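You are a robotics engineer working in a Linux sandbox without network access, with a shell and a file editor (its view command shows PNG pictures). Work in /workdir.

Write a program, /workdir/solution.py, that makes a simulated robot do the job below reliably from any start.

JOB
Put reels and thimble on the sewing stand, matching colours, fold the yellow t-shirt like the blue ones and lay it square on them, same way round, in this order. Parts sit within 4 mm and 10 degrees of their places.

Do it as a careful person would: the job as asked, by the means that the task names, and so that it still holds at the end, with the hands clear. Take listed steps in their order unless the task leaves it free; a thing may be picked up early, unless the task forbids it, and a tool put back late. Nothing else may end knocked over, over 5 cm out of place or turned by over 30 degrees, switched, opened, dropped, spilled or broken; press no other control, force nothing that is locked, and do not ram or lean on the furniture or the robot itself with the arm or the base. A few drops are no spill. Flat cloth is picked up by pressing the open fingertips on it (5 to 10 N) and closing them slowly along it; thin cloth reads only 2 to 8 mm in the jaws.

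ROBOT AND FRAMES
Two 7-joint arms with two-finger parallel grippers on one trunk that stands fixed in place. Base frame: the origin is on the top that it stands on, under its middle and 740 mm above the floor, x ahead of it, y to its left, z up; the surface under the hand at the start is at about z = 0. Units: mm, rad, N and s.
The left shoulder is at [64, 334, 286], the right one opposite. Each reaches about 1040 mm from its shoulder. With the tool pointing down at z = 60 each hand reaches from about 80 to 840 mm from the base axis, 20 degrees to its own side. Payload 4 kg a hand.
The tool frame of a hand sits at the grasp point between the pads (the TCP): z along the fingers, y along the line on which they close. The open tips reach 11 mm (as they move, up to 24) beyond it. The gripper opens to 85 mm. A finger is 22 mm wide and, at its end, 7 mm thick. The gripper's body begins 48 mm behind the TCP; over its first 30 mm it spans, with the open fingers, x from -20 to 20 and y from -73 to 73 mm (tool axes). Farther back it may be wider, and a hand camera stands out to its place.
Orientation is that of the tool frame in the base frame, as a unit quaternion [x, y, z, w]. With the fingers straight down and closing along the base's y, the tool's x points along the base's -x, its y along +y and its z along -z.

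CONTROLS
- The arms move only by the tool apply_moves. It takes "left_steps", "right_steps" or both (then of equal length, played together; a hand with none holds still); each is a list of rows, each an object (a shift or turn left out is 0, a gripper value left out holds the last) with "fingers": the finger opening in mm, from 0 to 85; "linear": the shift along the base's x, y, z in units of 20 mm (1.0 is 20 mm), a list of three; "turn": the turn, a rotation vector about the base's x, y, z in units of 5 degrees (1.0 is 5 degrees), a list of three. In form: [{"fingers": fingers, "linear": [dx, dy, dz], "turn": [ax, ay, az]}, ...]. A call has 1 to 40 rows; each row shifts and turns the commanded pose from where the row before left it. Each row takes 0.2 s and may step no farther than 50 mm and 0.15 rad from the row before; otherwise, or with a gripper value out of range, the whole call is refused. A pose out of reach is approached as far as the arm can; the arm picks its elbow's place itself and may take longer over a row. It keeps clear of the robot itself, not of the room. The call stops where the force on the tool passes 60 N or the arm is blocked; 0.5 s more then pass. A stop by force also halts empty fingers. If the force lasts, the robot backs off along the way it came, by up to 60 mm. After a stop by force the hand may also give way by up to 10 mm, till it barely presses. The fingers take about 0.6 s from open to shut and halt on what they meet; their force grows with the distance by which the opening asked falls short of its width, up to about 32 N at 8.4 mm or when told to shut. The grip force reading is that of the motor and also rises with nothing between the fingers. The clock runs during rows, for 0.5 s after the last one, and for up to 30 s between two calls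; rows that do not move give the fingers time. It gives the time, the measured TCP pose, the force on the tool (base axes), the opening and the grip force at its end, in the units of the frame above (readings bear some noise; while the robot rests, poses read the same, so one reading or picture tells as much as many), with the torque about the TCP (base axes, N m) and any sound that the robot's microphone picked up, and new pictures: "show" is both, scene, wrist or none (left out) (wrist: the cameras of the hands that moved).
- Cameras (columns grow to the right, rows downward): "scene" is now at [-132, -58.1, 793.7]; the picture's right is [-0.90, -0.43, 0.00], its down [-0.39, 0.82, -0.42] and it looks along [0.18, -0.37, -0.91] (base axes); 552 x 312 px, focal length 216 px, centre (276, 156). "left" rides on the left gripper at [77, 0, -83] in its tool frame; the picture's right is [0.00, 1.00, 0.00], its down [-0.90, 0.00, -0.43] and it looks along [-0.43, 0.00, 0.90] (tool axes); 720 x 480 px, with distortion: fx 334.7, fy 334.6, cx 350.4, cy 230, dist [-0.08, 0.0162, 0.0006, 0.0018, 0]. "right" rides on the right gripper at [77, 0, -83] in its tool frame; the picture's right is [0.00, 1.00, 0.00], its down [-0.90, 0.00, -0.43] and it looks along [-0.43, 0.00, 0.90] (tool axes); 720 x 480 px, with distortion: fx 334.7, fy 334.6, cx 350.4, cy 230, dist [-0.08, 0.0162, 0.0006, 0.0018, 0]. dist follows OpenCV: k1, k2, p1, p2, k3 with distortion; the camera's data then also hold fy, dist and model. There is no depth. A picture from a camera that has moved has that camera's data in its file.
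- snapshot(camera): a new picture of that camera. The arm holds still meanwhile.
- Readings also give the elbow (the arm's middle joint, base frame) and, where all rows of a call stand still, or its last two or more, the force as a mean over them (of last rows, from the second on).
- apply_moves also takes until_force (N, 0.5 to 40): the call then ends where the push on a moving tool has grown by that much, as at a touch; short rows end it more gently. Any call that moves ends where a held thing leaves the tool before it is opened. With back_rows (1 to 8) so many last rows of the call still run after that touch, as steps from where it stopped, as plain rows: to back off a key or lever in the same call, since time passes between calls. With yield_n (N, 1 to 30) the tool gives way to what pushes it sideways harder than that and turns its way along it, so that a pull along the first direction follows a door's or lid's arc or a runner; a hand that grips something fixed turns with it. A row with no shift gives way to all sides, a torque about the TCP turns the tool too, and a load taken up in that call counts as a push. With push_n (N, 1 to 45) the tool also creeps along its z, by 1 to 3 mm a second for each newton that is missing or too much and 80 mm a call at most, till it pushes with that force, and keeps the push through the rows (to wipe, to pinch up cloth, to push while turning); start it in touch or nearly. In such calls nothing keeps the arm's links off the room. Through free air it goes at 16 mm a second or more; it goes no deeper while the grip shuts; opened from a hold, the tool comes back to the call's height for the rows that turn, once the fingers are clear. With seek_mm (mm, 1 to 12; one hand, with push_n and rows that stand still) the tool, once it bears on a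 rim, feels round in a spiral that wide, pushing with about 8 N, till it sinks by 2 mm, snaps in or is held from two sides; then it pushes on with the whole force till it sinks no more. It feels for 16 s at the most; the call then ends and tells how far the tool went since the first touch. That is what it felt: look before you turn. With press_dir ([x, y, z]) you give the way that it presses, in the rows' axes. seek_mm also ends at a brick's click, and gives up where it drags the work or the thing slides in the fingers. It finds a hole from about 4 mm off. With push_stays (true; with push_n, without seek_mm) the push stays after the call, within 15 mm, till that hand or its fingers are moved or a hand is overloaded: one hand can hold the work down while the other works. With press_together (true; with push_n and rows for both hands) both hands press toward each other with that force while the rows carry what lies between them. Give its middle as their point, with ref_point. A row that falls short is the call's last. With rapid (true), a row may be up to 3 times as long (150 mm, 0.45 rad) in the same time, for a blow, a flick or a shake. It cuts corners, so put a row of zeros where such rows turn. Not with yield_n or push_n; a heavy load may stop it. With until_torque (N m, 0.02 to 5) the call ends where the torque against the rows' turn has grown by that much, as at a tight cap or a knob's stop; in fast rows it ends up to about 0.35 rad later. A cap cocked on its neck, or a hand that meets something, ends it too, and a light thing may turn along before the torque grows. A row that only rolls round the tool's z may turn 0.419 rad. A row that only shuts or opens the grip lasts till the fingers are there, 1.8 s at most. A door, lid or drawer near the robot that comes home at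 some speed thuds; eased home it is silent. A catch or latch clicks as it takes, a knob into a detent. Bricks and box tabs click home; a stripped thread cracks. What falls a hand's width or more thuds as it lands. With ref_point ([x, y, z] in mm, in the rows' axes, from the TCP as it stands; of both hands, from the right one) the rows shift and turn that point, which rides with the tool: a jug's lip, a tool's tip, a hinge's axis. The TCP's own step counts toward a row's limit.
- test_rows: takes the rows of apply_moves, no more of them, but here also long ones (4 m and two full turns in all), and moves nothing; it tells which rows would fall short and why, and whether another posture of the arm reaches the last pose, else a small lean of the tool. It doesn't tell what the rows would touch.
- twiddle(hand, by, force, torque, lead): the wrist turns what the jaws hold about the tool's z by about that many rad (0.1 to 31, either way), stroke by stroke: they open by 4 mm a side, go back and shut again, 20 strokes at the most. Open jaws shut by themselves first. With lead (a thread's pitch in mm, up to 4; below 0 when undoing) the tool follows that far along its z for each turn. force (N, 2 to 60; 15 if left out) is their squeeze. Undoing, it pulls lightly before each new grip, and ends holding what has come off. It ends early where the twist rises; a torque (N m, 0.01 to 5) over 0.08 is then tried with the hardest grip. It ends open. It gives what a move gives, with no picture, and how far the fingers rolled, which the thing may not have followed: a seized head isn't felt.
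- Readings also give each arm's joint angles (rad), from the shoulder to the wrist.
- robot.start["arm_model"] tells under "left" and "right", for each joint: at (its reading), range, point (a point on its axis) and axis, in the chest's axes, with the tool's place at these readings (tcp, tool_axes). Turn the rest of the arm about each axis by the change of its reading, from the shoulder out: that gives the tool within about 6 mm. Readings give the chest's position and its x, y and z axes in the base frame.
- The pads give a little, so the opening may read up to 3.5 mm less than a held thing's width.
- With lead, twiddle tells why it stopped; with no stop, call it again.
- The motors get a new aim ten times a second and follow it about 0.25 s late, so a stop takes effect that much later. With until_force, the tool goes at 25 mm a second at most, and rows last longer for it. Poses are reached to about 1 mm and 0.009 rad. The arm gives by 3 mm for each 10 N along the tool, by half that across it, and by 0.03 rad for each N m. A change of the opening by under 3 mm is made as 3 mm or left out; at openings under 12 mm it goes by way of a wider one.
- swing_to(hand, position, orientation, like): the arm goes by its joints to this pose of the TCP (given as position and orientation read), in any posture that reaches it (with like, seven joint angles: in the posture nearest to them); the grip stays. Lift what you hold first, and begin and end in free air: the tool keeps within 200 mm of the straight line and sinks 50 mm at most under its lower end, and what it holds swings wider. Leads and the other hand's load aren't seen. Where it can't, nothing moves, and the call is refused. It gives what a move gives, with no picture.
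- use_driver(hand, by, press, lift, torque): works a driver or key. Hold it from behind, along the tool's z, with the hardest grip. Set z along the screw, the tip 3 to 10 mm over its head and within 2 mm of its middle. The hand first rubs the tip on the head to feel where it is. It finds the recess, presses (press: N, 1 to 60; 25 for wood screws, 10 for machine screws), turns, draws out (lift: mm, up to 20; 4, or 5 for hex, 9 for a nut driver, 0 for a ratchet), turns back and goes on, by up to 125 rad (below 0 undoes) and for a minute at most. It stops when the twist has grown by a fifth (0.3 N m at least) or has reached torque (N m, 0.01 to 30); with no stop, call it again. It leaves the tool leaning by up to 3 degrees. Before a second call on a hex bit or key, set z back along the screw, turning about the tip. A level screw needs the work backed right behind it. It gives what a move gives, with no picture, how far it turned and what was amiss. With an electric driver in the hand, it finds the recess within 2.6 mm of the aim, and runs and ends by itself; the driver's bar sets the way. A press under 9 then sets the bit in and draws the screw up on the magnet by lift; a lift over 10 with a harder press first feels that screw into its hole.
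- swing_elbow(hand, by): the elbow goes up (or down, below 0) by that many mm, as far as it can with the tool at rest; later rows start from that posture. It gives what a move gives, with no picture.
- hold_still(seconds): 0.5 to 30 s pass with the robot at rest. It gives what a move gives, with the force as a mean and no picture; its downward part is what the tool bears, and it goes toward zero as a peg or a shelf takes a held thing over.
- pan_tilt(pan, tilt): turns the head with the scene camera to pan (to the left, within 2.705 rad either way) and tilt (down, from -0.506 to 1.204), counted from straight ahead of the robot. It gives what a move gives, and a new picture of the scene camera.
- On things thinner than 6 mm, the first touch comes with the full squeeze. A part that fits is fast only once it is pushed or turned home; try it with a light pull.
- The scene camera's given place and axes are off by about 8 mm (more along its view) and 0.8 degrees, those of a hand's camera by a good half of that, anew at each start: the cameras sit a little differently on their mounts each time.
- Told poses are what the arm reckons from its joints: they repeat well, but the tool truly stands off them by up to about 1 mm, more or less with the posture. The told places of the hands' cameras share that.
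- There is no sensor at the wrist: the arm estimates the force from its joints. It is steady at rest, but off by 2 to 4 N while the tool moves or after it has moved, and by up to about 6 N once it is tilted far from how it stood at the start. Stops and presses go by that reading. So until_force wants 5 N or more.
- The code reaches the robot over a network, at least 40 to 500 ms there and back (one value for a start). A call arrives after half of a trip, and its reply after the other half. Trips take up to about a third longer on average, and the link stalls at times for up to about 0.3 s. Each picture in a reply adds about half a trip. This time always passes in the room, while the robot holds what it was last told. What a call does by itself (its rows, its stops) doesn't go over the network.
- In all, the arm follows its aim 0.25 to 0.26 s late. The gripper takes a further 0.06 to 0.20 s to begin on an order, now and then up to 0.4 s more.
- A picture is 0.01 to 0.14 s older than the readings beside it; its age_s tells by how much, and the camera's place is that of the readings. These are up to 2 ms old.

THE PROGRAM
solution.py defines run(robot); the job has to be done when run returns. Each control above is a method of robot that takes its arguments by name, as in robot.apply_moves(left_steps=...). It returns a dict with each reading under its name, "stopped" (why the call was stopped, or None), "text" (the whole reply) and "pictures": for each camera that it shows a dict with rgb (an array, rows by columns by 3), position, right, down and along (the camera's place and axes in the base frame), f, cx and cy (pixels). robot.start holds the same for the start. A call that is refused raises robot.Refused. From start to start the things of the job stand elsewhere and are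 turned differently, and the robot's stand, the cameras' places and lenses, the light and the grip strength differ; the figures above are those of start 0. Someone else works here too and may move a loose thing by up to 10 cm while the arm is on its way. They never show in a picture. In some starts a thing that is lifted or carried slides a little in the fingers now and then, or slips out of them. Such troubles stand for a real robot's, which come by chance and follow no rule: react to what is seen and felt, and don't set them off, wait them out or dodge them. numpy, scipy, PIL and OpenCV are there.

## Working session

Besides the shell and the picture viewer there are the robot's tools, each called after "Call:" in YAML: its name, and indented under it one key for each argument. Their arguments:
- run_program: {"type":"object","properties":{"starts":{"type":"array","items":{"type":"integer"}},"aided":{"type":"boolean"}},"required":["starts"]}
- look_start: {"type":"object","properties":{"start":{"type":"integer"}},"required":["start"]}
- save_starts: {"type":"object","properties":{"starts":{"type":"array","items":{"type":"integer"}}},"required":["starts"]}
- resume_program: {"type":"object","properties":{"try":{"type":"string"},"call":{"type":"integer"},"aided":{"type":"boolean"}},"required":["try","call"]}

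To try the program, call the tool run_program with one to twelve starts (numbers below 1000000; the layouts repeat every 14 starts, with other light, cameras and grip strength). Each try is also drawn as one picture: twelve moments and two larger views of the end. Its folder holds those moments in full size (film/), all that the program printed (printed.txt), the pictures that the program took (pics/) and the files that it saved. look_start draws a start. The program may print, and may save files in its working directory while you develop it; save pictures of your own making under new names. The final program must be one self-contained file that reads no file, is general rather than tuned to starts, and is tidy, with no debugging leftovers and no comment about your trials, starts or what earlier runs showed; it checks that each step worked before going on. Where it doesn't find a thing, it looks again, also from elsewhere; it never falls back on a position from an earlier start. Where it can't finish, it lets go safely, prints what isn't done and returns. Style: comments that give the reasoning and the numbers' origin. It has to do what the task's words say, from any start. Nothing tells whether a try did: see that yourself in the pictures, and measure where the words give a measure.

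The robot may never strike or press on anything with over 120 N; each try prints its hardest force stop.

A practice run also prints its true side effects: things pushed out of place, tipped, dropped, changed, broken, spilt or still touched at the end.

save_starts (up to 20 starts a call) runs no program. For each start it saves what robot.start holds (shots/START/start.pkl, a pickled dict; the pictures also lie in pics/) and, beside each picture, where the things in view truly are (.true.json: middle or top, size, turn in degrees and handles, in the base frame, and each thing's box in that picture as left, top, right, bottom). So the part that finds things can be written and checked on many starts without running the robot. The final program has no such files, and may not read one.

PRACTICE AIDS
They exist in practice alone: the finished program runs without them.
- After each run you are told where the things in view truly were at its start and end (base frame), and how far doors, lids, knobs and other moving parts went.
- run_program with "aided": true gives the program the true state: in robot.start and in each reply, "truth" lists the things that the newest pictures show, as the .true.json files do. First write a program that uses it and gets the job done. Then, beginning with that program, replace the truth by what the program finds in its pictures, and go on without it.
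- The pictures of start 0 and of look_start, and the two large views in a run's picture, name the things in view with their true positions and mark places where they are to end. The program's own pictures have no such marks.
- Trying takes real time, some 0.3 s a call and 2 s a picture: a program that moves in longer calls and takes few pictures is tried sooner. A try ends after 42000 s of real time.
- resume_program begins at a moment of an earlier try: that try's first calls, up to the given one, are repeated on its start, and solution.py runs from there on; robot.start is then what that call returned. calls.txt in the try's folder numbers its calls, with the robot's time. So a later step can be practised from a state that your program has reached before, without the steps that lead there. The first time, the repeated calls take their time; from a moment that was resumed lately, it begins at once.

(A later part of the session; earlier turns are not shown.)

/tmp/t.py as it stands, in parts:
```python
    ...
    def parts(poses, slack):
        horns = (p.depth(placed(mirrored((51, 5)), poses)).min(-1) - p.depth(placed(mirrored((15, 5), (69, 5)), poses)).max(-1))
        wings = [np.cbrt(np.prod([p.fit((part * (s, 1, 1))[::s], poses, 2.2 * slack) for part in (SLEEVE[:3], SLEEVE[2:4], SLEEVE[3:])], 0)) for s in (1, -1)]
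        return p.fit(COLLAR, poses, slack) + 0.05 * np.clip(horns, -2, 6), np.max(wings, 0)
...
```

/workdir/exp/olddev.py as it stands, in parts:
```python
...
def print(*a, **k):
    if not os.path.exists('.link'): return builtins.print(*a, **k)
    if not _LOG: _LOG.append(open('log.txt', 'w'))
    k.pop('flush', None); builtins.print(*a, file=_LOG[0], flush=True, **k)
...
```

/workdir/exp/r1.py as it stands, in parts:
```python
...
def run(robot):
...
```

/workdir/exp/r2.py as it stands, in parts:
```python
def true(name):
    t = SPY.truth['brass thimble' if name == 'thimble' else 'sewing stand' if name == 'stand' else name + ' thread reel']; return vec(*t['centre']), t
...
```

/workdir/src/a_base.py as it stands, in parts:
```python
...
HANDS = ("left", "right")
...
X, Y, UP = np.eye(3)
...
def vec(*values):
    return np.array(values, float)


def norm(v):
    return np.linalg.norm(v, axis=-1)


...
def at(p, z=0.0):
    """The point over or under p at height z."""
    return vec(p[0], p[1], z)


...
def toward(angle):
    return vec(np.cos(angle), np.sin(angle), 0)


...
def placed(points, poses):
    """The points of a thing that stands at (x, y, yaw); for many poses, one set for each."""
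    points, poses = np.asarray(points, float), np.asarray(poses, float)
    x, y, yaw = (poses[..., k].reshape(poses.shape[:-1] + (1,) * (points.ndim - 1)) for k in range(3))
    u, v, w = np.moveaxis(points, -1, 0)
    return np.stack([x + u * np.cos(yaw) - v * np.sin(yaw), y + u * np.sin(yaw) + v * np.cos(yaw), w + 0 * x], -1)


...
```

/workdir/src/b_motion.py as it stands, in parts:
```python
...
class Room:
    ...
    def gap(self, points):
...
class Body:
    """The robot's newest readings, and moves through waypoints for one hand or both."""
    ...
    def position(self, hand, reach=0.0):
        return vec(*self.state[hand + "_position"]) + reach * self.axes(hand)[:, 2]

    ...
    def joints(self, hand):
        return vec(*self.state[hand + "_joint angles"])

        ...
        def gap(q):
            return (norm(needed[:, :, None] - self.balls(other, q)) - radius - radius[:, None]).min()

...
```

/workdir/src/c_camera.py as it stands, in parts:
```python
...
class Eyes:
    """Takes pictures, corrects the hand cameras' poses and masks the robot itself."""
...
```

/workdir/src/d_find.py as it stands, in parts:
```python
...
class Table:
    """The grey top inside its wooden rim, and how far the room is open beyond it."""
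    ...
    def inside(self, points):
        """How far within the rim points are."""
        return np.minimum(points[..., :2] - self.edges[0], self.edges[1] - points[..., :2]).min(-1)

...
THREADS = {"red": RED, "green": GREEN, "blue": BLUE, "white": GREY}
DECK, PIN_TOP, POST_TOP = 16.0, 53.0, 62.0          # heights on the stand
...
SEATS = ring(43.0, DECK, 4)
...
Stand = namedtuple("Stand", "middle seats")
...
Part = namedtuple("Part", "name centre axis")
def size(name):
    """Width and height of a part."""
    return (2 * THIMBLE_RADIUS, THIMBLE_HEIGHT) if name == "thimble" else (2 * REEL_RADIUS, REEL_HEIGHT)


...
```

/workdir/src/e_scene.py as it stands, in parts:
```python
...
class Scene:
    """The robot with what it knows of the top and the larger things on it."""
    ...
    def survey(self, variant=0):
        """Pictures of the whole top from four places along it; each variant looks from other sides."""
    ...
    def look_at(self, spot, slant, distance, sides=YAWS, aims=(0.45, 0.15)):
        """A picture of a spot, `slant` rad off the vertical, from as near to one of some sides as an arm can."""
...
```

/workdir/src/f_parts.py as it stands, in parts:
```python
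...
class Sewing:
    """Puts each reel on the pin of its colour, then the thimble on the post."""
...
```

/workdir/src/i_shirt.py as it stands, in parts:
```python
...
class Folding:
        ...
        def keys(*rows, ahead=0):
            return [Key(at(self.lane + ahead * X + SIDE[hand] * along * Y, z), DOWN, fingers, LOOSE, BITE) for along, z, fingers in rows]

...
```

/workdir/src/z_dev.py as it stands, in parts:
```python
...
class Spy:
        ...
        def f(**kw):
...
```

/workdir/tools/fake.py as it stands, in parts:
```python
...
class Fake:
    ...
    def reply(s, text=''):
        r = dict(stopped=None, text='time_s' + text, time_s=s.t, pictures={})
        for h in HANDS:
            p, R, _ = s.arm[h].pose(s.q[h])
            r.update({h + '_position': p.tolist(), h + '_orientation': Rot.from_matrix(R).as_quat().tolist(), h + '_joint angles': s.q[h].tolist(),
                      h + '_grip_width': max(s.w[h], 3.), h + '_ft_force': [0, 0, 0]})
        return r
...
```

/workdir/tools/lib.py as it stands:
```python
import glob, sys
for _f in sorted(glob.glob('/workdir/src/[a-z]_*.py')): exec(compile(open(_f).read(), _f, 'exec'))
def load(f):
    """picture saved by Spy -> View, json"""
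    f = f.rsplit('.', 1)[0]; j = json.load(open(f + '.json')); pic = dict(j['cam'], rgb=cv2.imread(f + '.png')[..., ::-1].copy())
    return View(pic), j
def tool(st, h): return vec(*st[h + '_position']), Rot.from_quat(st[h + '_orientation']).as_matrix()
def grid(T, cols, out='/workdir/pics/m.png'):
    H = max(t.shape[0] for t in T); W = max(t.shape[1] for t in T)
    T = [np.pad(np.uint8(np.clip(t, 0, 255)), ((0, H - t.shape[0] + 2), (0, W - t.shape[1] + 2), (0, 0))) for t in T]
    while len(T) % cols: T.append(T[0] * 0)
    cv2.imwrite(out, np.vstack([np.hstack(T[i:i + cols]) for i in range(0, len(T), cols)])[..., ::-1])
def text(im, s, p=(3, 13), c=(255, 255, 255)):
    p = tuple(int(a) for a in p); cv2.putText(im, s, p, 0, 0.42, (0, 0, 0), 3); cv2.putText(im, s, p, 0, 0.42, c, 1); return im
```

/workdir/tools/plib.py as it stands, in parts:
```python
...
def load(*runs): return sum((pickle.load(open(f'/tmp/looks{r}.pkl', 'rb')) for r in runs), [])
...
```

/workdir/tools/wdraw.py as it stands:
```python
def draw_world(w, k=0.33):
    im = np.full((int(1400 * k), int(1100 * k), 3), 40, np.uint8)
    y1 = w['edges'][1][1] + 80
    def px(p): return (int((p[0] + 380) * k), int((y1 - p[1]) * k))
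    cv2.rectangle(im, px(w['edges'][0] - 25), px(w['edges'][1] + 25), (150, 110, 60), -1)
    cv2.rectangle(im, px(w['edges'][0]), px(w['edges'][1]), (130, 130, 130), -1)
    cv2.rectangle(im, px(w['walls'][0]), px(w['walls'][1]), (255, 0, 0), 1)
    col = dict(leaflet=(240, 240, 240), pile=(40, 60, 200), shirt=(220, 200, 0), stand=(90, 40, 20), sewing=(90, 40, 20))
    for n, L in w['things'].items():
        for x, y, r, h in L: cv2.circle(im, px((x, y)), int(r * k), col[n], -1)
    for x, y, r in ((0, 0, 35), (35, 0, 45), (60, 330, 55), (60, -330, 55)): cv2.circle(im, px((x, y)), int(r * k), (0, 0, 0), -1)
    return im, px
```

```bash
cd /workdir && ls runs/024_start19 | head -50; ls runs/024_start19/film; cat runs/024_start19/printed.txt; cat tools/dryc.py; cat tools/fake.py | head -120
```

```text
calls.txt
film
film.png
log.txt
pics
printed.txt
solution.py
v001_scene_explore.json
v001_scene_explore.png
v002_scene_explore.json
v002_scene_explore.png
v003_scene_explore.json
v003_scene_explore.png
v004_scene_explore.json
v004_scene_explore.png
v005_scene_explore.json
v005_scene_explore.png
v006_scene_explore.json
v006_scene_explore.png
v007_right_survey.json
v007_right_survey.png
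v008_left_survey.json
v008_left_survey.png
v009_right_survey.json
v009_right_survey.png
v010_left_survey.json
v010_left_survey.png
v011_right_look_from.json
v011_right_look_from.png
v012_right_look_from.json
v012_right_look_from.png
v013_right_look_from.json
v013_right_look_from.png
v014_left_look_from.json
v014_left_look_from.png
v015_left_insert.json
v015_left_insert.png
v016_left_look_from.json
v016_left_look_from.png
v017_left_insert.json
v017_left_insert.png
v018_left_look_from.json
v018_left_look_from.png
v019_left_insert.json
v019_left_insert.png
v020_left_look_from.json
v020_left_look_from.png
v021_left_look_from.json
v021_left_look_from.png
v022_left_look_from.json
00_0s.png
01_19s.png
02_45s.png
03_72s.png
04_95s.png
05_123s.png
06_212s.png
07_270s.png
08_365s.png
09_471s.png
10_697s.png
11_786s.png
786 1312 ['white', 'thimble'] 567 ok ok ok ok [ 9 -5  0]
"""dry run of the cloth moves with a made-up shirt"""
exec(open('/workdir/tools/lib.py').read()); exec(open('/workdir/tools/fake.py').read()); exec(open('/workdir/tools/wdraw.py').read())
W = pickle.load(open('/workdir/tools/worlds.pkl', 'rb')); T = []
if not os.environ.get('LOG'): log = lambda *a: None
PRM.update(eval(os.environ.get('PRM', '{}')))
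class P2:
    def __init__(s, views, middle, kind, *a): s.points = END[0] + ring(3)
    def depth(s, p): return p[:, 0] * 0 + 40
    def inner(s, d): return s.points
    def span(s, pose, x): return [-7], [-205]
    def flaws(s, *a): return {'a': 0}
    rim = np.zeros((3, 3))
    middle = np.zeros(3)
SKIRT = -mirrored((SHIRT_HALF, 0), (SHIRT_HALF, -180)); Patch = P2; END = [0]
FULL = np.vstack([mirrored((52, 11), (150, -39), (245, -99), (205, -165)), [(160, -171, 0), (155, -209, 0), (-155, -209, 0), (-160, -171, 0)]])
for arg in sys.argv[1:]:
    s, v = map(int, arg.split(':')); w = W[s]; f = Fake(s); t0 = time.time()
    rp = f.reply; f.reply = lambda text='': dict(rp(text), pictures={} if os.environ.get('LOG') == '2' else {h: None for h in HANDS})
    sc = Scene.__new__(Scene); b = sc.body = Body(f); sc.eyes = Eyes.__new__(Eyes); sc.eyes.view = lambda *a: None
    sc.table = tb = Table.__new__(Table); tb.edges, tb.walls, tb.middle = w['edges'], w['walls'], at(w['edges'].mean(0))
    b.room.low, b.room.high = tb.walls; b.room.things = dict(w['things']); f.room = b.room
    b.room.things['stand'] = [(*w['things']['stand'][0][:2], 72, 90)]
    sc.survey(); f.t = 0; f.bad = []
    if os.environ.get('LOG'):
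        cl = b.call
        def call(c, **k):
            r = cl(c, **k); who = [x.name for x in traceback.extract_stack() if x.name not in ('call', 'play', 'move', 'shift', 'grip', 'travel', 'raise_elbow')][-1]
            print(c[:5], who, len(k.get('left_steps', k.get('right_steps', []))), round(f.t), *[f'{np.int_(b.position(h)).tolist()} {np.round(b.joints(h), 1).tolist()}'.replace(', ', ',') for h in HANDS], r['text'][6:].replace('\n', ' ')); return r
        b.call = call
    sc.cloth = {'shirt': np.mean(w['things']['shirt'], 0)}; F = Folding(sc)
    F.note_pile(w['pile'].copy()); heap = F.roughly('shirt'); im, px = draw_world(dict(w, things=b.room.things))
    def poly(P, c): cv2.polylines(im, [np.int32([px(p) for p in P])], True, c)
    LAY = []; lay = F.pair.lay; F.pair.lay = lambda r, L: (LAY.append(L), lay(r, L))
    tr = F.trail
    def trail(hand, length): END[0] = F.lane - SIDE[hand] * (20 if length < 400 else 220) * Y; return tr(hand, length)
    F.trail = trail
    def stretch():
        b.move(F.pair.keys([F.aloft(252 if not LAY else 208)])); return 500
    F.stretch = stretch
    def stage(n):
        print(' ', n, round(f.t), *f.bad, end=';'); f.bad = []
    print(arg, end='')
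    try:
        sc.look_at(at(placed((0, -103, 0), F.pile), 42), 0, 400, aims=(.2, .2)); F.find_pile = lambda *a: F.note_pile(F.pile + at(F.spots['pile'] - placed((0, -FOLD_LENGTH / 2, 0), F.pile))); F.prepare(); stage('out'); sc.overlook(heap); poly([F.lane + 230 * Y, F.lane - 230 * Y], (0, 0, 0)); END[0] = heap
        h = F.grab(P2(0, 0, 0)); stage('grab'); F.spread(h); stage('spread')
        L = LAY[-1]; u = unit(at(L[-1] - L[0])); sd = (1, -1)[v % 2]; vv = np.cross(UP, u) * sd; m = at(L[-1]); cut = 0.8 * (L[-2][2] - 25)
        poly([m + 255 * vv, m - 255 * vv, m - 110 * vv - (280 - cut) * u, m + 90 * vv - (220 - cut) * u], (255, 255, 0))
        neck = m + 95 * vv - (205 - cut) * u; pose = vec(*neck[:2], bearing(-0.79 * u + 0.61 * vv) - np.pi / 2); p = P2(0, 0, 0); p.middle = m - 120 * u
        p.cuff = lambda pose, out, free: placed((out * 238, -76, 0), pose); n = len(LAY)
        sc.overlook(F.spots['shirt']); F.flatten(p, pose, 1 if np.sin(pose[2]) > 0 else -1); stage('flatten'); poly(placed(FULL, pose), (0, 255, 255))
        L = LAY[-1]; u = unit(at(L[-1] - L[0])); pose = vec(*(at(L[-1]) - (330 - 0.8 * (L[-2][2] - 25)) * u)[:2], bearing(u) - np.pi / 2); poly(placed(SKIRT, pose), (0, 128, 255))
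        sc.overlook(F.spots['shirt']); F.halve(pose, np.array([(-138, 0, 0), (138, 0, 0)], float)); stage('halve')
        L = LAY[-1]; u = unit(at(L[0] - L[-1])); pose = vec(*(at(L[-1]) + 201 * u)[:2], bearing(u) - np.pi / 2); poly(placed(FULL, pose), (255, 0, 255))
        sc.overlook(F.spots['shirt']); F.neat(); F.finish(p, pose); stage('finish'); F.neat(); F.push(F.home, YELLOW); stage('out'); L = LAY[-1]
        for h, c in zip(HANDS, ((255, 0, 0), (0, 255, 0))): cv2.circle(im, px(ends(L[-1], h)), 4, c, -1)
    except Trouble as e: stage('TROUBLE ' + str(e))
    print(' cpu', round(time.time() - t0)); T.append(text(im[:, 60:], arg))
grid(T, 5 if len(T) != 12 else 4)
"""Offline kinematic stand-in for the robot (min-norm IK with clamping); exec after the src files."""
class Fake:
    class Refused(Exception): pass
    def __init__(s, start, verbose=True):
        s.start = pickle.load(open(f'/workdir/shots/{start}/start.pkl', 'rb')); s.verbose = verbose
        th = {}
        for c in ('scene', 'left', 'right'):
            for t in json.load(open(f'/workdir/shots/{start}/pics/000_{c}.true.json'))['things']: th[(t['name'], t['centre'][2])] = t
        s.start['truth'] = list(th.values())
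        s.arm = {h: Arm(h, s.start['arm_model'][h], vec(*s.start['chest position'])) for h in HANDS}
        s.q = {h: vec(*s.start[h + '_joint angles']) for h in HANDS}; s.w = {h: 85. for h in HANDS}; s.t = 0; s.bad = []; s.room = None
    def reply(s, text=''):
        r = dict(stopped=None, text='time_s' + text, time_s=s.t, pictures={})
        for h in HANDS:
            p, R, _ = s.arm[h].pose(s.q[h])
            r.update({h + '_position': p.tolist(), h + '_orientation': Rot.from_matrix(R).as_quat().tolist(), h + '_joint angles': s.q[h].tolist(),
                      h + '_grip_width': max(s.w[h], 3.), h + '_ft_force': [0, 0, 0]})
        return r
    def track(s, h, p, R):
        a = s.arm[h]; q = s.q[h].copy(); P = np.vstack([np.zeros(7), 1e-5 * np.eye(7)])
        for _ in range(12):
            t, M, _b = a.poses(q + P)
            e = np.hstack([(p - t) / 1000, Rot.from_matrix(R @ M.transpose(0, 2, 1)).as_rotvec() * 0.5])
            if norm(e[0]) < 1e-4: break
            J = -(e[1:] - e[0]).T / 1e-5
            d = J.T @ np.linalg.solve(J @ J.T + 1e-4 * np.eye(6), e[0])
            lock = (q + d > a.limits[:, 1]) & (q >= a.limits[:, 1]) | (q + d < a.limits[:, 0]) & (q <= a.limits[:, 0])
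            J[:, lock] = 0; d = J.T @ np.linalg.solve(J @ J.T + 1e-4 * np.eye(6), e[0])
            q = np.clip(q + np.clip(d, -.3, .3), *a.limits.T)
        dq = np.abs(q - s.q[h]).max(); s.q[h] = q
        return norm(e[0, :3]) * 1000, norm(e[0, 3:]) * 2, dq
    def apply_moves(s, left_steps=None, right_steps=None, **kw):
        rows = {h: r for h, r in zip(HANDS, (left_steps, right_steps)) if r}
        cmd = {h: s.arm[h].pose(s.q[h])[:2] for h in rows}; text = ''; gap = 1e9; wgap = 1e9; jump = 0
        for i in range(len(next(iter(rows.values())))):
            dt = 0.2
            for h, r in rows.items():
                d = vec(*r[i].get('linear', (0, 0, 0))) * 20; w = np.radians(vec(*r[i].get('turn', (0, 0, 0))) * 5); k = 3 if kw.get('rapid') else 1
                assert norm(d) <= 50 * k and norm(w) <= .15 * k and len(r) <= 40
                s.w[h] = r[i].get('fingers', s.w[h])
                cmd[h] = cmd[h][0] + d, Rot.from_rotvec(w).as_matrix() @ cmd[h][1]
                ep, er, dq = s.track(h, *cmd[h]); dt = max(dt, dq / 0.8); jump = max(jump, dq)
                if (ep > 3 or er > .03) and 'SHORT' not in text: text += f'\nSHORT {h} row {i} {ep:.0f}mm {er:.2f}rad q={np.round(s.q[h], 2).tolist()}'
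            s.t += dt
            B = [s.arm[h].pose(s.q[h])[2] for h in HANDS]; rad = s.arm['left'].radius
            G = norm(B[0][:, None] - B[1]) - rad[:, None] - rad
            if G.min() < gap: gap = G.min(); gw = '%d/%d' % np.unravel_index(G.argmin(), G.shape)
            for h, b in zip(HANDS, B) if s.room else ():
                G = (np.minimum(s.room.gap(b), b[:, 2]) - rad)[1:-2]
                if G.min() < wgap: wgap = G.min(); ww = f'{h[0]}{G.argmin() + 1}@' + ','.join(str(int(a)) for a in b[G.argmin() + 1])
        if gap < 20: text += f'\nARMS {gap:.0f} {gw}'
        if wgap < 0: text += f'\nROOM {wgap:.0f} {ww}'
        if jump > .6: text += f'\nJUMP {jump:.1f}'
        if text: s.bad.append(text.replace('\n', ' '))
        s.t += .6; r = s.reply(text)
        if 'until_force' in kw: r['stopped'] = 'the force on the tool changed by as much as was asked'
        return r
    def hold_still(s, **k): return s.reply()
    def pan_tilt(s, **k): return s.reply()
    def snapshot(s, **k): return dict(stopped=None, text='taken', pictures={})
    def swing_elbow(s, hand, by):
        p, R, _ = s.arm[hand].pose(s.q[hand]); s.q[hand] = s.arm[hand].elbow_up(p, R); s.track(hand, p, R); s.t += 1.5; return s.reply()
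    def swing_to(s, hand, position, orientation, like):
        s.q[hand] = vec(*like); s.track(hand, vec(*position), Rot.from_quat(orientation).as_matrix()); s.t += 5; return s.reply()
```

```bash
cd /workdir && python3 - <<'E'
import cv2, numpy as np
ims=[cv2.imread(f) for f in ['runs/024_start19/film/05_123s.png','runs/024_start19/film/06_212s.png','runs/024_start4/v028_right_look_from.png','runs/024_start4/v037_right_look_from.png']]
ims=[cv2.resize(i,(720,480)) for i in ims]
cv2.imwrite('pics/m.png',np.vstack([np.hstack(ims[:2]),np.hstack(ims[2:])]))
E
sed -n 24,36p runs/024_start19/log.txt | cut -c1-200; sed -n 114,125p runs/024_start19/log.txt | cut -c1-220
```

```text
#14 look_from 7 t43 +4.6 r4 r:[203,-3,187] w85.1 F[0.3,0.5,1.8] q[0.9,0.3,-0.3,2.0,0.0,0.9,-1.2]  
#14 pic v011_right_look_from
#15 look_from 6 t45 +2.5 r2 r:[315,-225,172] w85.1 F[0.1,1.0,0.0] q[0.3,0.4,-0.1,2.0,0.0,1.1,-0.4]  
#15 pic v012_right_look_from
#16 look_from 5 t48 +2.8 r3 r:[388,-47,194] w85.1 F[0.2,0.4,-0.1] q[0.6,0.4,-0.2,1.7,0.0,1.1,-0.7]  
#16 pic v013_right_look_from
#17 make_way 9 t54 +6.1 r4 r:[508,-376,380] w85.1 F[0.4,-0.3,0.7] q[-0.1,0.3,0.0,1.2,-0.0,1.6,0.0]  
#18 look_from 27 t61 +7.3 r5 l:[212,-239,70] w50.3 F[2.1,0.8,0.5] q[1.3,0.9,-0.1,1.3,0.0,1.0,-0.2]  
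#18 pic v014_left_look_from
#19 pick 1 t62 +0.8 r1 l:[212,-241,71] w50.3 F[0.1,-0.5,0.3] q[1.3,0.9,-0.1,1.3,0.0,1.0,-0.2]  
#20 pick 9 t65 +3.1 r2 l:[212,-242,27] w50.3 F[0.7,-2.1,1.5] q[1.3,1.0,-0.1,1.3,0.1,0.9,-0.2]  
#21 pick 1 t66 +1.2 r1 l:[212,-242,27] w25.9 F[1.0,0.6,0.4] q[1.3,1.0,-0.1,1.3,0.1,0.9,-0.2]  
#22 pick 3 t68 +1.2 r2 l:[212,-241,111] w25.9 F[0.5,2.3,-1.6] q[1.3,0.8,-0.1,1.2,0.1,1.1,-0.2]  
   TROUBLE there is no free way for the right hand
#74 look_from 28 t201 +36.9 r24 l:[205,635,367] w85.1 F[-0.1,0.0,0.0] q[-1.4,0.3,-0.3,1.4,-0.0,1.7,2.7]  
#74 pic v021_left_look_from
   PILE [108.1 564.4  97.7] 0.61
   PUSH left 48 [ 0.1 -1.  -0. ] [np.float64(0.0), np.float64(0.02), np.float64(0.02), np.float64(0.02), np.float64(0.0)]
#75 push 6 t205 +3.8 r3 l:[189,713,140] w85.1 F[-0.3,-0.7,-0.9] q[-1.5,0.8,-0.2,1.4,-0.0,1.5,2.7]  
#76 push 27 t212 +6.8 r5 l:[195,666,138] w85.1 F[-0.6,0.2,0.2] q[-1.5,0.7,-0.3,1.6,-0.0,1.4,2.7]  
#77 look_from 6 t214 +2.1 r2 l:[231,617,360] w85.1 F[-0.5,1.3,-0.6] q[-1.4,0.3,-0.4,1.4,-0.0,1.8,2.6]  
#77 pic v022_left_look_from
   PILE [120.5 512.2  99.1] 0.59
   PUSH left 31 [ 1.   0.2 -0. ] [np.float64(0.88), np.float64(0.45), np.float64(1.11), np.float64(0.77), np.float64(3.43)]
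#78 push 15 t220 +5.7 r4 l:[70,505,137] w85.1 F[0.2,0.6,0.4] q[-2.5,0.5,0.1,2.4,-0.6,1.0,3.0]  
```

View /workdir/pics/m.png

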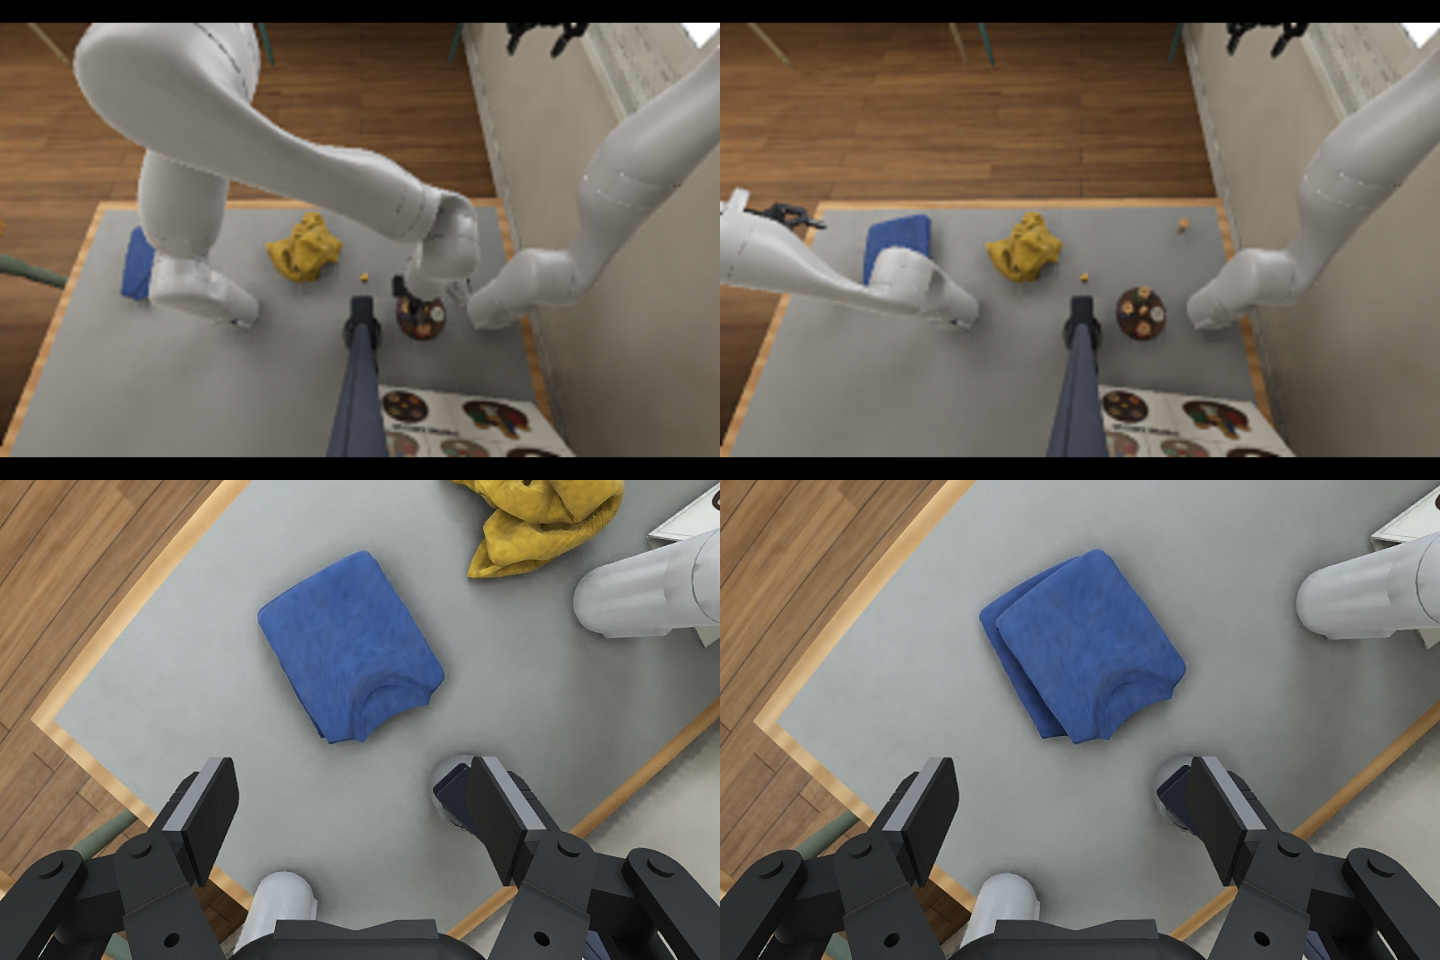

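```bash
cd /workdir && ls tools /tmp/*.py /tmp/*.sh; cat tools/sub.py; cat tools/lib.py | head -40; cat tools/st.sh; cat /tmp/dry2.sh
```

```text
/tmp/a.py
/tmp/b.py
/tmp/b1.py
/tmp/b2.py
/tmp/b3.py
/tmp/c.py
/tmp/c2.py
/tmp/c3.py
/tmp/c4.py
/tmp/c5.py
/tmp/d.py
/tmp/dbg.py
/tmp/dry2.sh
/tmp/dryc2.py
/tmp/dryg.py
/tmp/e.py
/tmp/e1.py
/tmp/e2.py
/tmp/e3.py
/tmp/e4.py
/tmp/f.py
/tmp/f1.py
/tmp/f2.py
/tmp/f3.py
/tmp/g.py
/tmp/g1.py
/tmp/g2.py
/tmp/h1.py
/tmp/n.py
/tmp/o1.py
/tmp/o2.py
/tmp/o3.py
/tmp/o4.py
/tmp/o5.py
/tmp/o6.py
/tmp/o7.py
/tmp/p.py
/tmp/pg.py
/tmp/pg2.py
/tmp/s1.py
/tmp/s2.py
/tmp/sol_c1.py
/tmp/t.py
/tmp/tr.py
/tmp/w.py
/tmp/z.py

tools:
cmatch.py
collars.py
crop.py
cset.py
dry.py
dryc.py
ends.py
fake.py
hems.py
lib.py
mfix.py
mk.sh
mont.py
ortho.py
pcache.py
peek.py
pinches.py
plib.py
ptest.py
speed.py
st.sh
sub.py
tr.py
trails.py
wdraw.py
world.py
worlds.pkl
def sub(path, old, new):
    path = path if path.startswith(('/', 'tools', 'exp')) else 'src/' + path + '.py'
    s = open(path).read()
    assert s.count(old) == 1, (path, s.count(old), old[:80])
    open(path, 'w').write(s.replace(old, new))
def between(path, first, last, new):
    """replace from `first` up to (not including) `last`; last=None: to the end"""
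    path = path if path.startswith(('/', 'tools', 'exp')) else 'src/' + path + '.py'
    s = open(path).read()
    assert s.count(first) == 1, (path, s.count(first), first)
    a = s.index(first); b = len(s) if last is None else s.index(last, a + 1)
    open(path, 'w').write(s[:a] + new + s[b:])
import glob, sys
for _f in sorted(glob.glob('/workdir/src/[a-z]_*.py')): exec(compile(open(_f).read(), _f, 'exec'))
def load(f):
    """picture saved by Spy -> View, json"""
    f = f.rsplit('.', 1)[0]; j = json.load(open(f + '.json')); pic = dict(j['cam'], rgb=cv2.imread(f + '.png')[..., ::-1].copy())
    return View(pic), j
def tool(st, h): return vec(*st[h + '_position']), Rot.from_quat(st[h + '_orientation']).as_matrix()
def grid(T, cols, out='/workdir/pics/m.png'):
    H = max(t.shape[0] for t in T); W = max(t.shape[1] for t in T)
    T = [np.pad(np.uint8(np.clip(t, 0, 255)), ((0, H - t.shape[0] + 2), (0, W - t.shape[1] + 2), (0, 0))) for t in T]
    while len(T) % cols: T.append(T[0] * 0)
    cv2.imwrite(out, np.vstack([np.hstack(T[i:i + cols]) for i in range(0, len(T), cols)])[..., ::-1])
def text(im, s, p=(3, 13), c=(255, 255, 255)):
    p = tuple(int(a) for a in p); cv2.putText(im, s, p, 0, 0.42, (0, 0, 0), 3); cv2.putText(im, s, p, 0, 0.42, c, 1); return im
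#!/bin/bash
r=$1; shift
for s in "$@"; do echo == $s; grep -E "STAGE|LENGTH|CUFFS|HEM|HALVED|TROUBLE|COLLAR|CHOSEN|NEAT|PUSH" /workdir/runs/${r}_start$s/log.txt | sed -E 's/\{.lean.*//; s/^ +//; s/  +/ /g; s/\.[0-9]( |\])/\1/g; s/(COLLAR[^;]*);.*/\1/; s/(HALVED[^[]*)\[.*/\1/' | cut -c1-110 | tr '\n' '|' | sed 's/|STAGE /\n/g'; echo; done
cd /workdir; a=("$@"); n=$(( (${#a[@]} + 1) / 2 ))
(LOG=1 python3 tools/dryc.py "${a[@]:0:n}" > /tmp/d1.txt 2>&1; cp pics/m.png /tmp/d1.png) & 
(sed 's#^grid(T, \(.*\))$#grid(T, 5, "/tmp/d2.png")#' tools/dryc.py > /tmp/dryc2.py; LOG=1 python3 /tmp/dryc2.py "${a[@]:n}" > /tmp/d2.txt 2>&1); wait
cat /tmp/d1.txt /tmp/d2.txt | python3 -c "
import sys,re
for l in sys.stdin:
    m = re.match(r'(\d+:\d)', l)
    if m: print('\n'+m.group(1), end=' ')
    if 'CHOSEN' in l: print('C'+l.split('CHOSEN')[1].strip(), end=' ')
    if 'SITE' in l: print('S'+l.split(']',1)[1].split('0.    0. ]')[0].replace('  ',' ').strip(), end=' ')
    m = re.match(r'\s+((grab|spread|flatten|out|halve|finish|TROUBLE)[^;]*);', l)
    if m: print('|', m.group(1), end=' ')
    if 'Error' in l: print(l)
"
```

```bash
cd /workdir && cat tools/dry.py; ls shots | tr '\n' ' '
```

```text
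import sys, time
exec(open('/workdir/solution.py').read()); exec(open('/workdir/tools/fake.py').read())
for s in sys.argv[1:]:
    f = Fake(int(s)); t = time.time(); run(f); print(s, 'cpu', round(time.time() - t, 1), 'sim', round(f.t), len(f.bad))
0 1 10 11 12 13 2 3 4 5 6 7 8 9 
```

```bash
cd /workdir && cp -r src old/src_024 && python3 - <<'E'
import json,pickle
th={}
for c in ('scene','left','right'):
    for t in json.load(open(f'/workdir/shots/5/pics/000_{c}.true.json'))['things']: th[(t['name'],t['centre'][2])]=t
for t in th.values(): print({k:v for k,v in t.items() if k!='box'})
W=pickle.load(open('tools/worlds.pkl','rb'))
print(W[5].keys()); print({k:(len(v), v[0]) for k,v in W[5]['things'].items()})
E
cat tools/world.py
```

```text
{'name': 'sewing stand', 'centre': [53.0, -158.0, 31.0], 'size': [134.0, 134.0, 62.0], 'yaw': -50.0, 'tilt': 0, 'foot_top_z': [0.0, 62.0]}
{'name': 'green thread reel', 'centre': [209.0, -147.0, 19.0], 'size': [28.0, 28.0, 38.0], 'yaw': -60.0, 'tilt': 0, 'foot_top_z': [0.0, 38.0]}
{'name': 'blue thread reel', 'centre': [330.0, -48.0, 19.0], 'size': [28.0, 28.0, 38.0], 'yaw': 27.0, 'tilt': 0, 'foot_top_z': [0.0, 38.0]}
{'name': 'red thread reel', 'centre': [212.0, -241.0, 19.0], 'size': [28.0, 28.0, 38.0], 'yaw': -175.0, 'tilt': 0, 'foot_top_z': [0.0, 38.0]}
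{'name': 'white thread reel', 'centre': [293.0, -303.0, 19.0], 'size': [28.0, 28.0, 38.0], 'yaw': 9.0, 'tilt': 0, 'foot_top_z': [0.0, 38.0]}
{'name': 'brass thimble', 'centre': [144.0, -7.0, 12.0], 'size': [20.0, 20.0, 23.0], 'yaw': 124.0, 'tilt': 0, 'foot_top_z': [0.0, 23.0]}
{'name': 'yellow t-shirt', 'centre': [219.0, 161.0, 33.0], 'corners': [[123.0, 169.0, 44.0], [246.0, 54.0, 8.0], [350.0, 145.0, 2.0], [251.0, 286.0, 3.0]], 'top_z': 107.0, 'own_corners': [[214.0, 95.0, 2.0], [233.0, 122.0, 1.0], [202.0, 234.0, 1.0], [245.0, 82.0, 1.0]], 'lies_open': 0.21, 'neck': [183.0, 117.0, 30.0]}
dict_keys(['edges', 'walls', 'things', 'truth', 'pile'])
{'leaflet': (27, (np.float64(-174.6443669603873), np.float64(-365.37111731127607), 30, 75)), 'pile': (30, (np.float64(127.12342025065954), np.float64(491.7673331483136), 15, 45)), 'shirt': (27, (np.float64(243.70940812195187), np.float64(68.36565551186555), 15, 65)), 'stand': (2, (np.float64(53.9153125), np.float64(-159.9375), 59.0, 50.0))}
"""adds layouts to worlds.pkl from a try's survey pictures"""
import sys; A = sys.argv[1:]
exec(open('/workdir/tools/ortho.py').read().split("if __name__")[0]); W = pickle.load(open('/workdir/tools/worlds.pkl', 'rb'))
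for d in A:
    R = replay('/workdir/runs/' + d); V = [getview(r) for r in R[:7]]; tb = Table(V); sc = Scene.__new__(Scene); sc.table = tb; sc.body = R[0][4].body; room = sc.body.room
    lf = find_leaflet(V, tb); rows = ((25, 30, 75), (75, 35, 170), (150, 50, 270))
    room.things['leaflet'] = [(*placed((along, back, 0), lf)[:2], radius, height) for back, radius, height in rows for along in range(-180, 181, 45)]
    for v in V: v.cover(placed(LEAFLET_BULK, lf))
    sc.note_cloth(V[3:]); st = find_stand(V[3:], tb); room.things['stand'] = [(*st.middle[:2], 64, 60)]
    t = R[6][3]['truth']['folded blue t-shirt']; g = [r for r in R if r[2] == 'pile'][0]
    pile = Patch([getview(g)], vec(*t['centre']), BLUE, 38, 260).match(FOLDED, 4)[0]
    W[int(d.split('start')[1]) % 14] = dict(edges=tb.edges, walls=tb.walls, things=dict(room.things), pile=pile); print(d, pile, t, st.middle)
pickle.dump(W, open('/workdir/tools/worlds.pkl', 'wb'))
```

```bash
cd /workdir && cat > tools/drys.py <<'E'
"""dry run of the sewing moves; args layout:seed (seed 0 = no shift)"""
exec(open('/workdir/tools/lib.py').read()); exec(open('/workdir/tools/fake.py').read())
W = pickle.load(open('/workdir/tools/worlds.pkl', 'rb'))
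TR = []
log = (lambda *a: (TR.append(str(a[1])) if 'TROUBLE' in a[0] else None))
class V:
    cover = lambda *a: None
part_again = lambda v, p: p; held_pose = lambda v, R, p: p; stand_again = lambda v, s: s; thread_colour = lambda v, p: p.name
def truths(s):
    for d in sorted(glob.glob('/workdir/runs/02[234]_start*')):
        if int(d.split('start')[1]) % 14 == s:
            fs = sorted(glob.glob(d + '/v*survey.json'))
            if fs:
                t = json.load(open(fs[min(3, len(fs) - 1)]))['truth']
                if sum('reel' in k or 'thimble' in k or 'stand' in k for k in t) == 6: return t
for arg in sys.argv[1:]:
    s, v = map(int, arg.split(':')); w = W[s]; f = Fake(s); t0 = time.time(); rng = np.random.default_rng(v); T = truths(s); TR.clear()
    if T is None: print(arg, 'no truth'); continue
    rp = f.reply; f.reply = lambda text='': dict(rp(text), pictures={h: None for h in HANDS}); f.snapshot = lambda **k: f.reply()
    sc = Scene.__new__(Scene); b = sc.body = Body(f); sc.eyes = Eyes.__new__(Eyes); sc.eyes.view = lambda *a: V(); sc.eyes.body = b
    sc.table = tb = Table.__new__(Table); tb.edges, tb.walls, tb.middle = w['edges'], w['walls'], at(w['edges'].mean(0))
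    b.room.low, b.room.high = tb.walls; b.room.things = {k: x for k, x in w['things'].items()}
    sc.survey(); f.t = 0; f.bad = []
    if os.environ.get('LOG'):
        cl = b.call
        def call(c, **k):
            r = cl(c, **k); who = [x.name for x in traceback.extract_stack() if x.name not in ('call', 'play', 'move', 'shift', 'grip', 'travel', 'raise_elbow')][-1]
            print(c[:5], who, len(k.get('left_steps', k.get('right_steps', []))), round(f.t), *[f'{np.int_(b.position(h)).tolist()} {np.round(b.joints(h), 1).tolist()}'.replace(', ', ',') for h in HANDS], r['text'][6:].replace('\n', ' ')); return r
        b.call = call
    S = Sewing.__new__(Sewing); S.scene, S.body, S.table = sc, b, tb; S.glimpsed = []; S.lost = {}; S.hand = S.origin = S.width = None
    c = vec(*T['sewing stand']['centre']); S.stand = Stand(at(c, DECK), dict(zip(THREADS, placed(SEATS, (c[0], c[1], rng.uniform(0, 6.28))))))
    S.parts = {}
    for n in (*THREADS, 'thimble'):
        p = at(vec(*T['brass thimble' if n == 'thimble' else n + ' thread reel']['centre']), size(n)[1] / 2)
        for _ in range(50 if v else 0):
            q = p + rng.uniform(0, 100) * toward(rng.uniform(0, 6.28))
            if b.room.gap(q) > 35 and tb.inside(q) > 20 and all(norm(at(q - o.centre)) > 50 for o in S.parts.values()): p = q; break
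        S.parts[n] = Part(n, p, UP)
    b.room.things.pop('stand'); f.room = b.room
    orig = dict(S.parts); done = []
    S.holding = lambda: True
    def search(n, k): sc.look_at(at(orig[n].centre, 15), .5, 280); return orig[n]
    S.search = search
    seat = S.seat; S.seat = lambda p: (seat(p), done.append(p.name))
    S.missing = lambda k: (sc.look_at(S.stand.middle, .22, 260), [n for n in orig if n not in done])[1]
    left = S.run()
    print(arg, left, round(f.t), 'cpu', round(time.time() - t0), TR[:4], len(TR), *f.bad, flush=True)
E
(python3 tools/drys.py 5:0 5:1 5:2 5:3 10:0 10:1 11:0 11:1 > /tmp/s1.txt 2>&1 &  python3 tools/drys.py 0:1 1:1 2:1 3:1 4:1 6:1 7:1 8:1 9:1 12:1 13:1 > /tmp/s2.txt 2>&1; wait); cat /tmp/s1.txt /tmp/s2.txt | cut -c1-700
```

```text
5:0 [] 108 cpu 18 [] 0  ROOM -12 r6@-49,-51,496
5:1 [] 110 cpu 19 [] 0  ARMS 19 15/0  ROOM -27 r6@-80,-48,500
5:2 [] 107 cpu 18 [] 0  ROOM -12 r6@-49,-51,496
5:3 [] 101 cpu 18 [] 0  ROOM -23 r6@-82,-52,501
10:0 [] 115 cpu 18 [] 0  ROOM -0 l15@80,-249,250  ROOM -0 l4@-24,15,544  ROOM -0 l4@-24,15,544  ROOM -10 l4@-27,-1,516  ROOM -10 l4@-27,-1,516  ROOM -5 l4@-26,8,532
10:1 [] 108 cpu 19 [] 0  ROOM -10 l15@70,-258,252
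11:0 [] 88 cpu 21 [] 0
11:1 [] 87 cpu 19 [] 0
0:1 [] 91 cpu 19 [] 0
1:1 [] 79 cpu 17 [] 0
2:1 [] 109 cpu 21 [] 0
3:1 [] 85 cpu 18 [] 0
4:1 [] 79 cpu 17 [] 0
6:1 [] 78 cpu 18 [] 0
7:1 [] 85 cpu 21 [] 0
8:1 [] 85 cpu 17 [] 0
9:1 [] 88 cpu 21 [] 0
12:1 no truth
13:1 [] 90 cpu 19 [] 0
```

```bash
cd /workdir && sed -i "s#    S.parts = {}\$#    S.parts = {}\n    if arg == '5:0': S.stand = Stand(at(c, DECK), dict(zip(THREADS, [vec(11,-155,16), vec(96,-162,16), vec(58,-115,16), vec(50,-201,16)])))#" tools/drys.py && LOG=1 python3 tools/drys.py 5:0 | cut -c1-200 | tail -42
```

```text
apply seat 7 51 [58,-114,109] [1.2,0.6,-0.6,1.8,0.4,0.8,-0.4] [507,-374,379] [0.1,0.3,0.3,1.2,-0.1,1.6,0.1] 
snaps look 0 51 [58,-114,109] [1.2,0.6,-0.6,1.8,0.4,0.8,-0.4] [507,-374,379] [0.1,0.3,0.3,1.2,-0.1,1.6,0.1] 
apply insert 2 52 [58,-114,83] [1.2,0.7,-0.5,1.8,0.5,0.8,-0.4] [507,-374,379] [0.1,0.3,0.3,1.2,-0.1,1.6,0.1] 
apply insert 1 52 [58,-114,83] [1.2,0.7,-0.5,1.8,0.5,0.8,-0.4] [507,-374,379] [0.1,0.3,0.3,1.2,-0.1,1.6,0.1] 
apply insert 11 55 [57,-114,40] [1.3,0.8,-0.5,1.8,0.5,0.7,-0.5] [507,-374,379] [0.1,0.3,0.3,1.2,-0.1,1.6,0.1] 
apply let_go 2 56 [57,-114,40] [1.3,0.8,-0.5,1.8,0.5,0.7,-0.5] [507,-374,379] [0.1,0.3,0.3,1.2,-0.1,1.6,0.1] 
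apply let_go 4 58 [57,-114,139] [1.2,0.6,-0.6,1.7,0.4,0.9,-0.4] [507,-374,379] [0.1,0.3,0.3,1.2,-0.1,1.6,0.1] 
apply make_way 1 58 [57,-114,139] [1.2,0.6,-0.6,1.7,0.4,0.9,-0.4] [507,-374,379] [0.1,0.3,0.3,1.2,-0.1,1.6,0.1] 
swing look_from 0 60 [57,-114,139] [1.6,0.5,0.0,1.8,-0.0,0.9,-0.0] [507,-374,379] [0.1,0.3,0.3,1.2,-0.1,1.6,0.1] 
apply look_from 8 62 [292,-302,70] [1.3,1.1,0.1,0.8,-0.1,1.3,0.0] [507,-374,379] [0.1,0.3,0.3,1.2,-0.1,1.6,0.1] 
apply pick 1 63 [292,-302,70] [1.3,1.1,0.1,0.8,-0.1,1.3,0.0] [507,-374,379] [0.1,0.3,0.3,1.2,-0.1,1.6,0.1] 
apply pick 9 65 [292,-302,25] [1.3,1.2,0.1,0.8,-0.1,1.2,0.0] [507,-374,379] [0.1,0.3,0.3,1.2,-0.1,1.6,0.1] 
apply pick 1 66 [292,-302,25] [1.3,1.2,0.1,0.8,-0.1,1.2,0.0] [507,-374,379] [0.1,0.3,0.3,1.2,-0.1,1.6,0.1] 
apply pick 3 67 [292,-302,109] [1.3,1.1,0.1,0.7,-0.1,1.3,0.0] [507,-374,379] [0.1,0.3,0.3,1.2,-0.1,1.6,0.1] 
apply seat 10 70 [221,-286,262] [0.8,0.6,-0.5,1.5,-0.3,0.6,1.1] [507,-374,379] [0.1,0.3,0.3,1.2,-0.1,1.6,0.1] 
apply seat 10 73 [166,-273,380] [0.3,0.5,-1.2,1.7,-0.3,0.3,1.9] [507,-374,379] [0.1,0.3,0.3,1.2,-0.1,1.6,0.1] 
swing seat 0 74 [166,-273,380] [1.1,0.3,0.0,1.8,-1.3,0.7,2.6] [507,-374,379] [0.1,0.3,0.3,1.2,-0.1,1.6,0.1] 
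apply seat 10 77 [49,-200,109] [1.8,0.7,0.3,1.6,-0.2,0.9,2.1] [507,-374,379] [0.1,0.3,0.3,1.2,-0.1,1.6,0.1] 
snaps look 0 77 [49,-200,109] [1.8,0.7,0.3,1.6,-0.2,0.9,2.1] [507,-374,379] [0.1,0.3,0.3,1.2,-0.1,1.6,0.1] 
apply insert 2 78 [50,-201,83] [1.8,0.7,0.2,1.6,-0.2,0.8,2.1] [507,-374,379] [0.1,0.3,0.3,1.2,-0.1,1.6,0.1] 
apply insert 1 78 [49,-200,83] [1.8,0.7,0.2,1.6,-0.2,0.8,2.1] [507,-374,379] [0.1,0.3,0.3,1.2,-0.1,1.6,0.1] 
apply insert 11 81 [49,-200,40] [1.7,0.8,0.2,1.6,-0.2,0.7,2.1] [507,-374,379] [0.1,0.3,0.3,1.2,-0.1,1.6,0.1] 
apply let_go 2 82 [49,-200,40] [1.7,0.8,0.2,1.6,-0.2,0.7,2.1] [507,-374,379] [0.1,0.3,0.3,1.2,-0.1,1.6,0.1] 
apply let_go 4 84 [49,-200,139] [1.8,0.6,0.3,1.5,-0.2,0.9,2.1] [507,-374,379] [0.1,0.3,0.3,1.2,-0.1,1.6,0.1] 
apply make_way 1 84 [49,-200,139] [1.8,0.6,0.3,1.5,-0.2,0.9,2.1] [507,-374,379] [0.1,0.3,0.3,1.2,-0.1,1.6,0.1] 
apply look_from 10 87 [99,-98,116] [1.9,0.6,0.6,1.9,-0.4,0.8,1.2] [507,-374,379] [0.1,0.3,0.3,1.2,-0.1,1.6,0.1] 
swing look_from 0 89 [99,-98,116] [1.5,0.5,-0.0,1.9,0.0,0.7,0.8] [507,-374,379] [0.1,0.3,0.3,1.2,-0.1,1.6,0.1] 
apply look_from 10 91 [143,-6,70] [1.5,0.5,0.3,2.2,-0.2,0.5,0.1] [507,-374,379] [0.1,0.3,0.3,1.2,-0.1,1.6,0.1] 
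apply pick 1 92 [143,-6,70] [1.5,0.5,0.3,2.2,-0.2,0.5,0.1] [507,-374,379] [0.1,0.3,0.3,1.2,-0.1,1.6,0.1] 
apply pick 10 95 [143,-6,25] [1.5,0.6,0.2,2.2,-0.3,0.4,0.2] [507,-374,379] [0.1,0.3,0.3,1.2,-0.1,1.6,0.1] 
apply pick 1 95 [143,-6,25] [1.5,0.6,0.2,2.2,-0.3,0.4,0.2] [507,-374,379] [0.1,0.3,0.3,1.2,-0.1,1.6,0.1] 
apply pick 3 97 [143,-6,109] [1.6,0.4,0.3,2.1,-0.2,0.6,0.1] [507,-374,379] [0.1,0.3,0.3,1.2,-0.1,1.6,0.1] 
apply seat 7 99 [53,-157,109] [1.6,0.6,0.1,1.6,-0.1,0.9,0.4] [507,-374,379] [0.1,0.3,0.3,1.2,-0.1,1.6,0.1] 
snaps look 0 99 [53,-157,109] [1.6,0.6,0.1,1.6,-0.1,0.9,0.4] [507,-374,379] [0.1,0.3,0.3,1.2,-0.1,1.6,0.1] 
apply insert 2 100 [53,-157,92] [1.6,0.7,0.1,1.7,-0.1,0.8,0.4] [507,-374,379] [0.1,0.3,0.3,1.2,-0.1,1.6,0.1] 
apply insert 1 100 [53,-157,92] [1.6,0.7,0.1,1.7,-0.1,0.8,0.4] [507,-374,379] [0.1,0.3,0.3,1.2,-0.1,1.6,0.1] 
apply insert 6 102 [53,-157,69] [1.6,0.7,0.1,1.7,-0.1,0.8,0.4] [507,-374,379] [0.1,0.3,0.3,1.2,-0.1,1.6,0.1] 
apply let_go 2 103 [53,-157,69] [1.6,0.7,0.1,1.7,-0.1,0.8,0.4] [507,-374,379] [0.1,0.3,0.3,1.2,-0.1,1.6,0.1] 
apply let_go 3 104 [53,-157,139] [1.6,0.6,0.1,1.6,-0.1,0.9,0.4] [507,-374,379] [0.1,0.3,0.3,1.2,-0.1,1.6,0.1] 
apply make_way 15 108 [489,197,379] [0.8,0.4,0.7,1.2,-0.2,1.6,0.2] [507,-374,379] [0.1,0.3,0.3,1.2,-0.1,1.6,0.1] 
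apply look_from 21 113 [489,197,379] [0.8,0.4,0.7,1.2,-0.2,1.6,0.2] [-49,-155,161] [2.0,0.3,-0.6,2.2,0.4,1.1,-2.9] 
5:0 [] 113 cpu 18 [] 0
```

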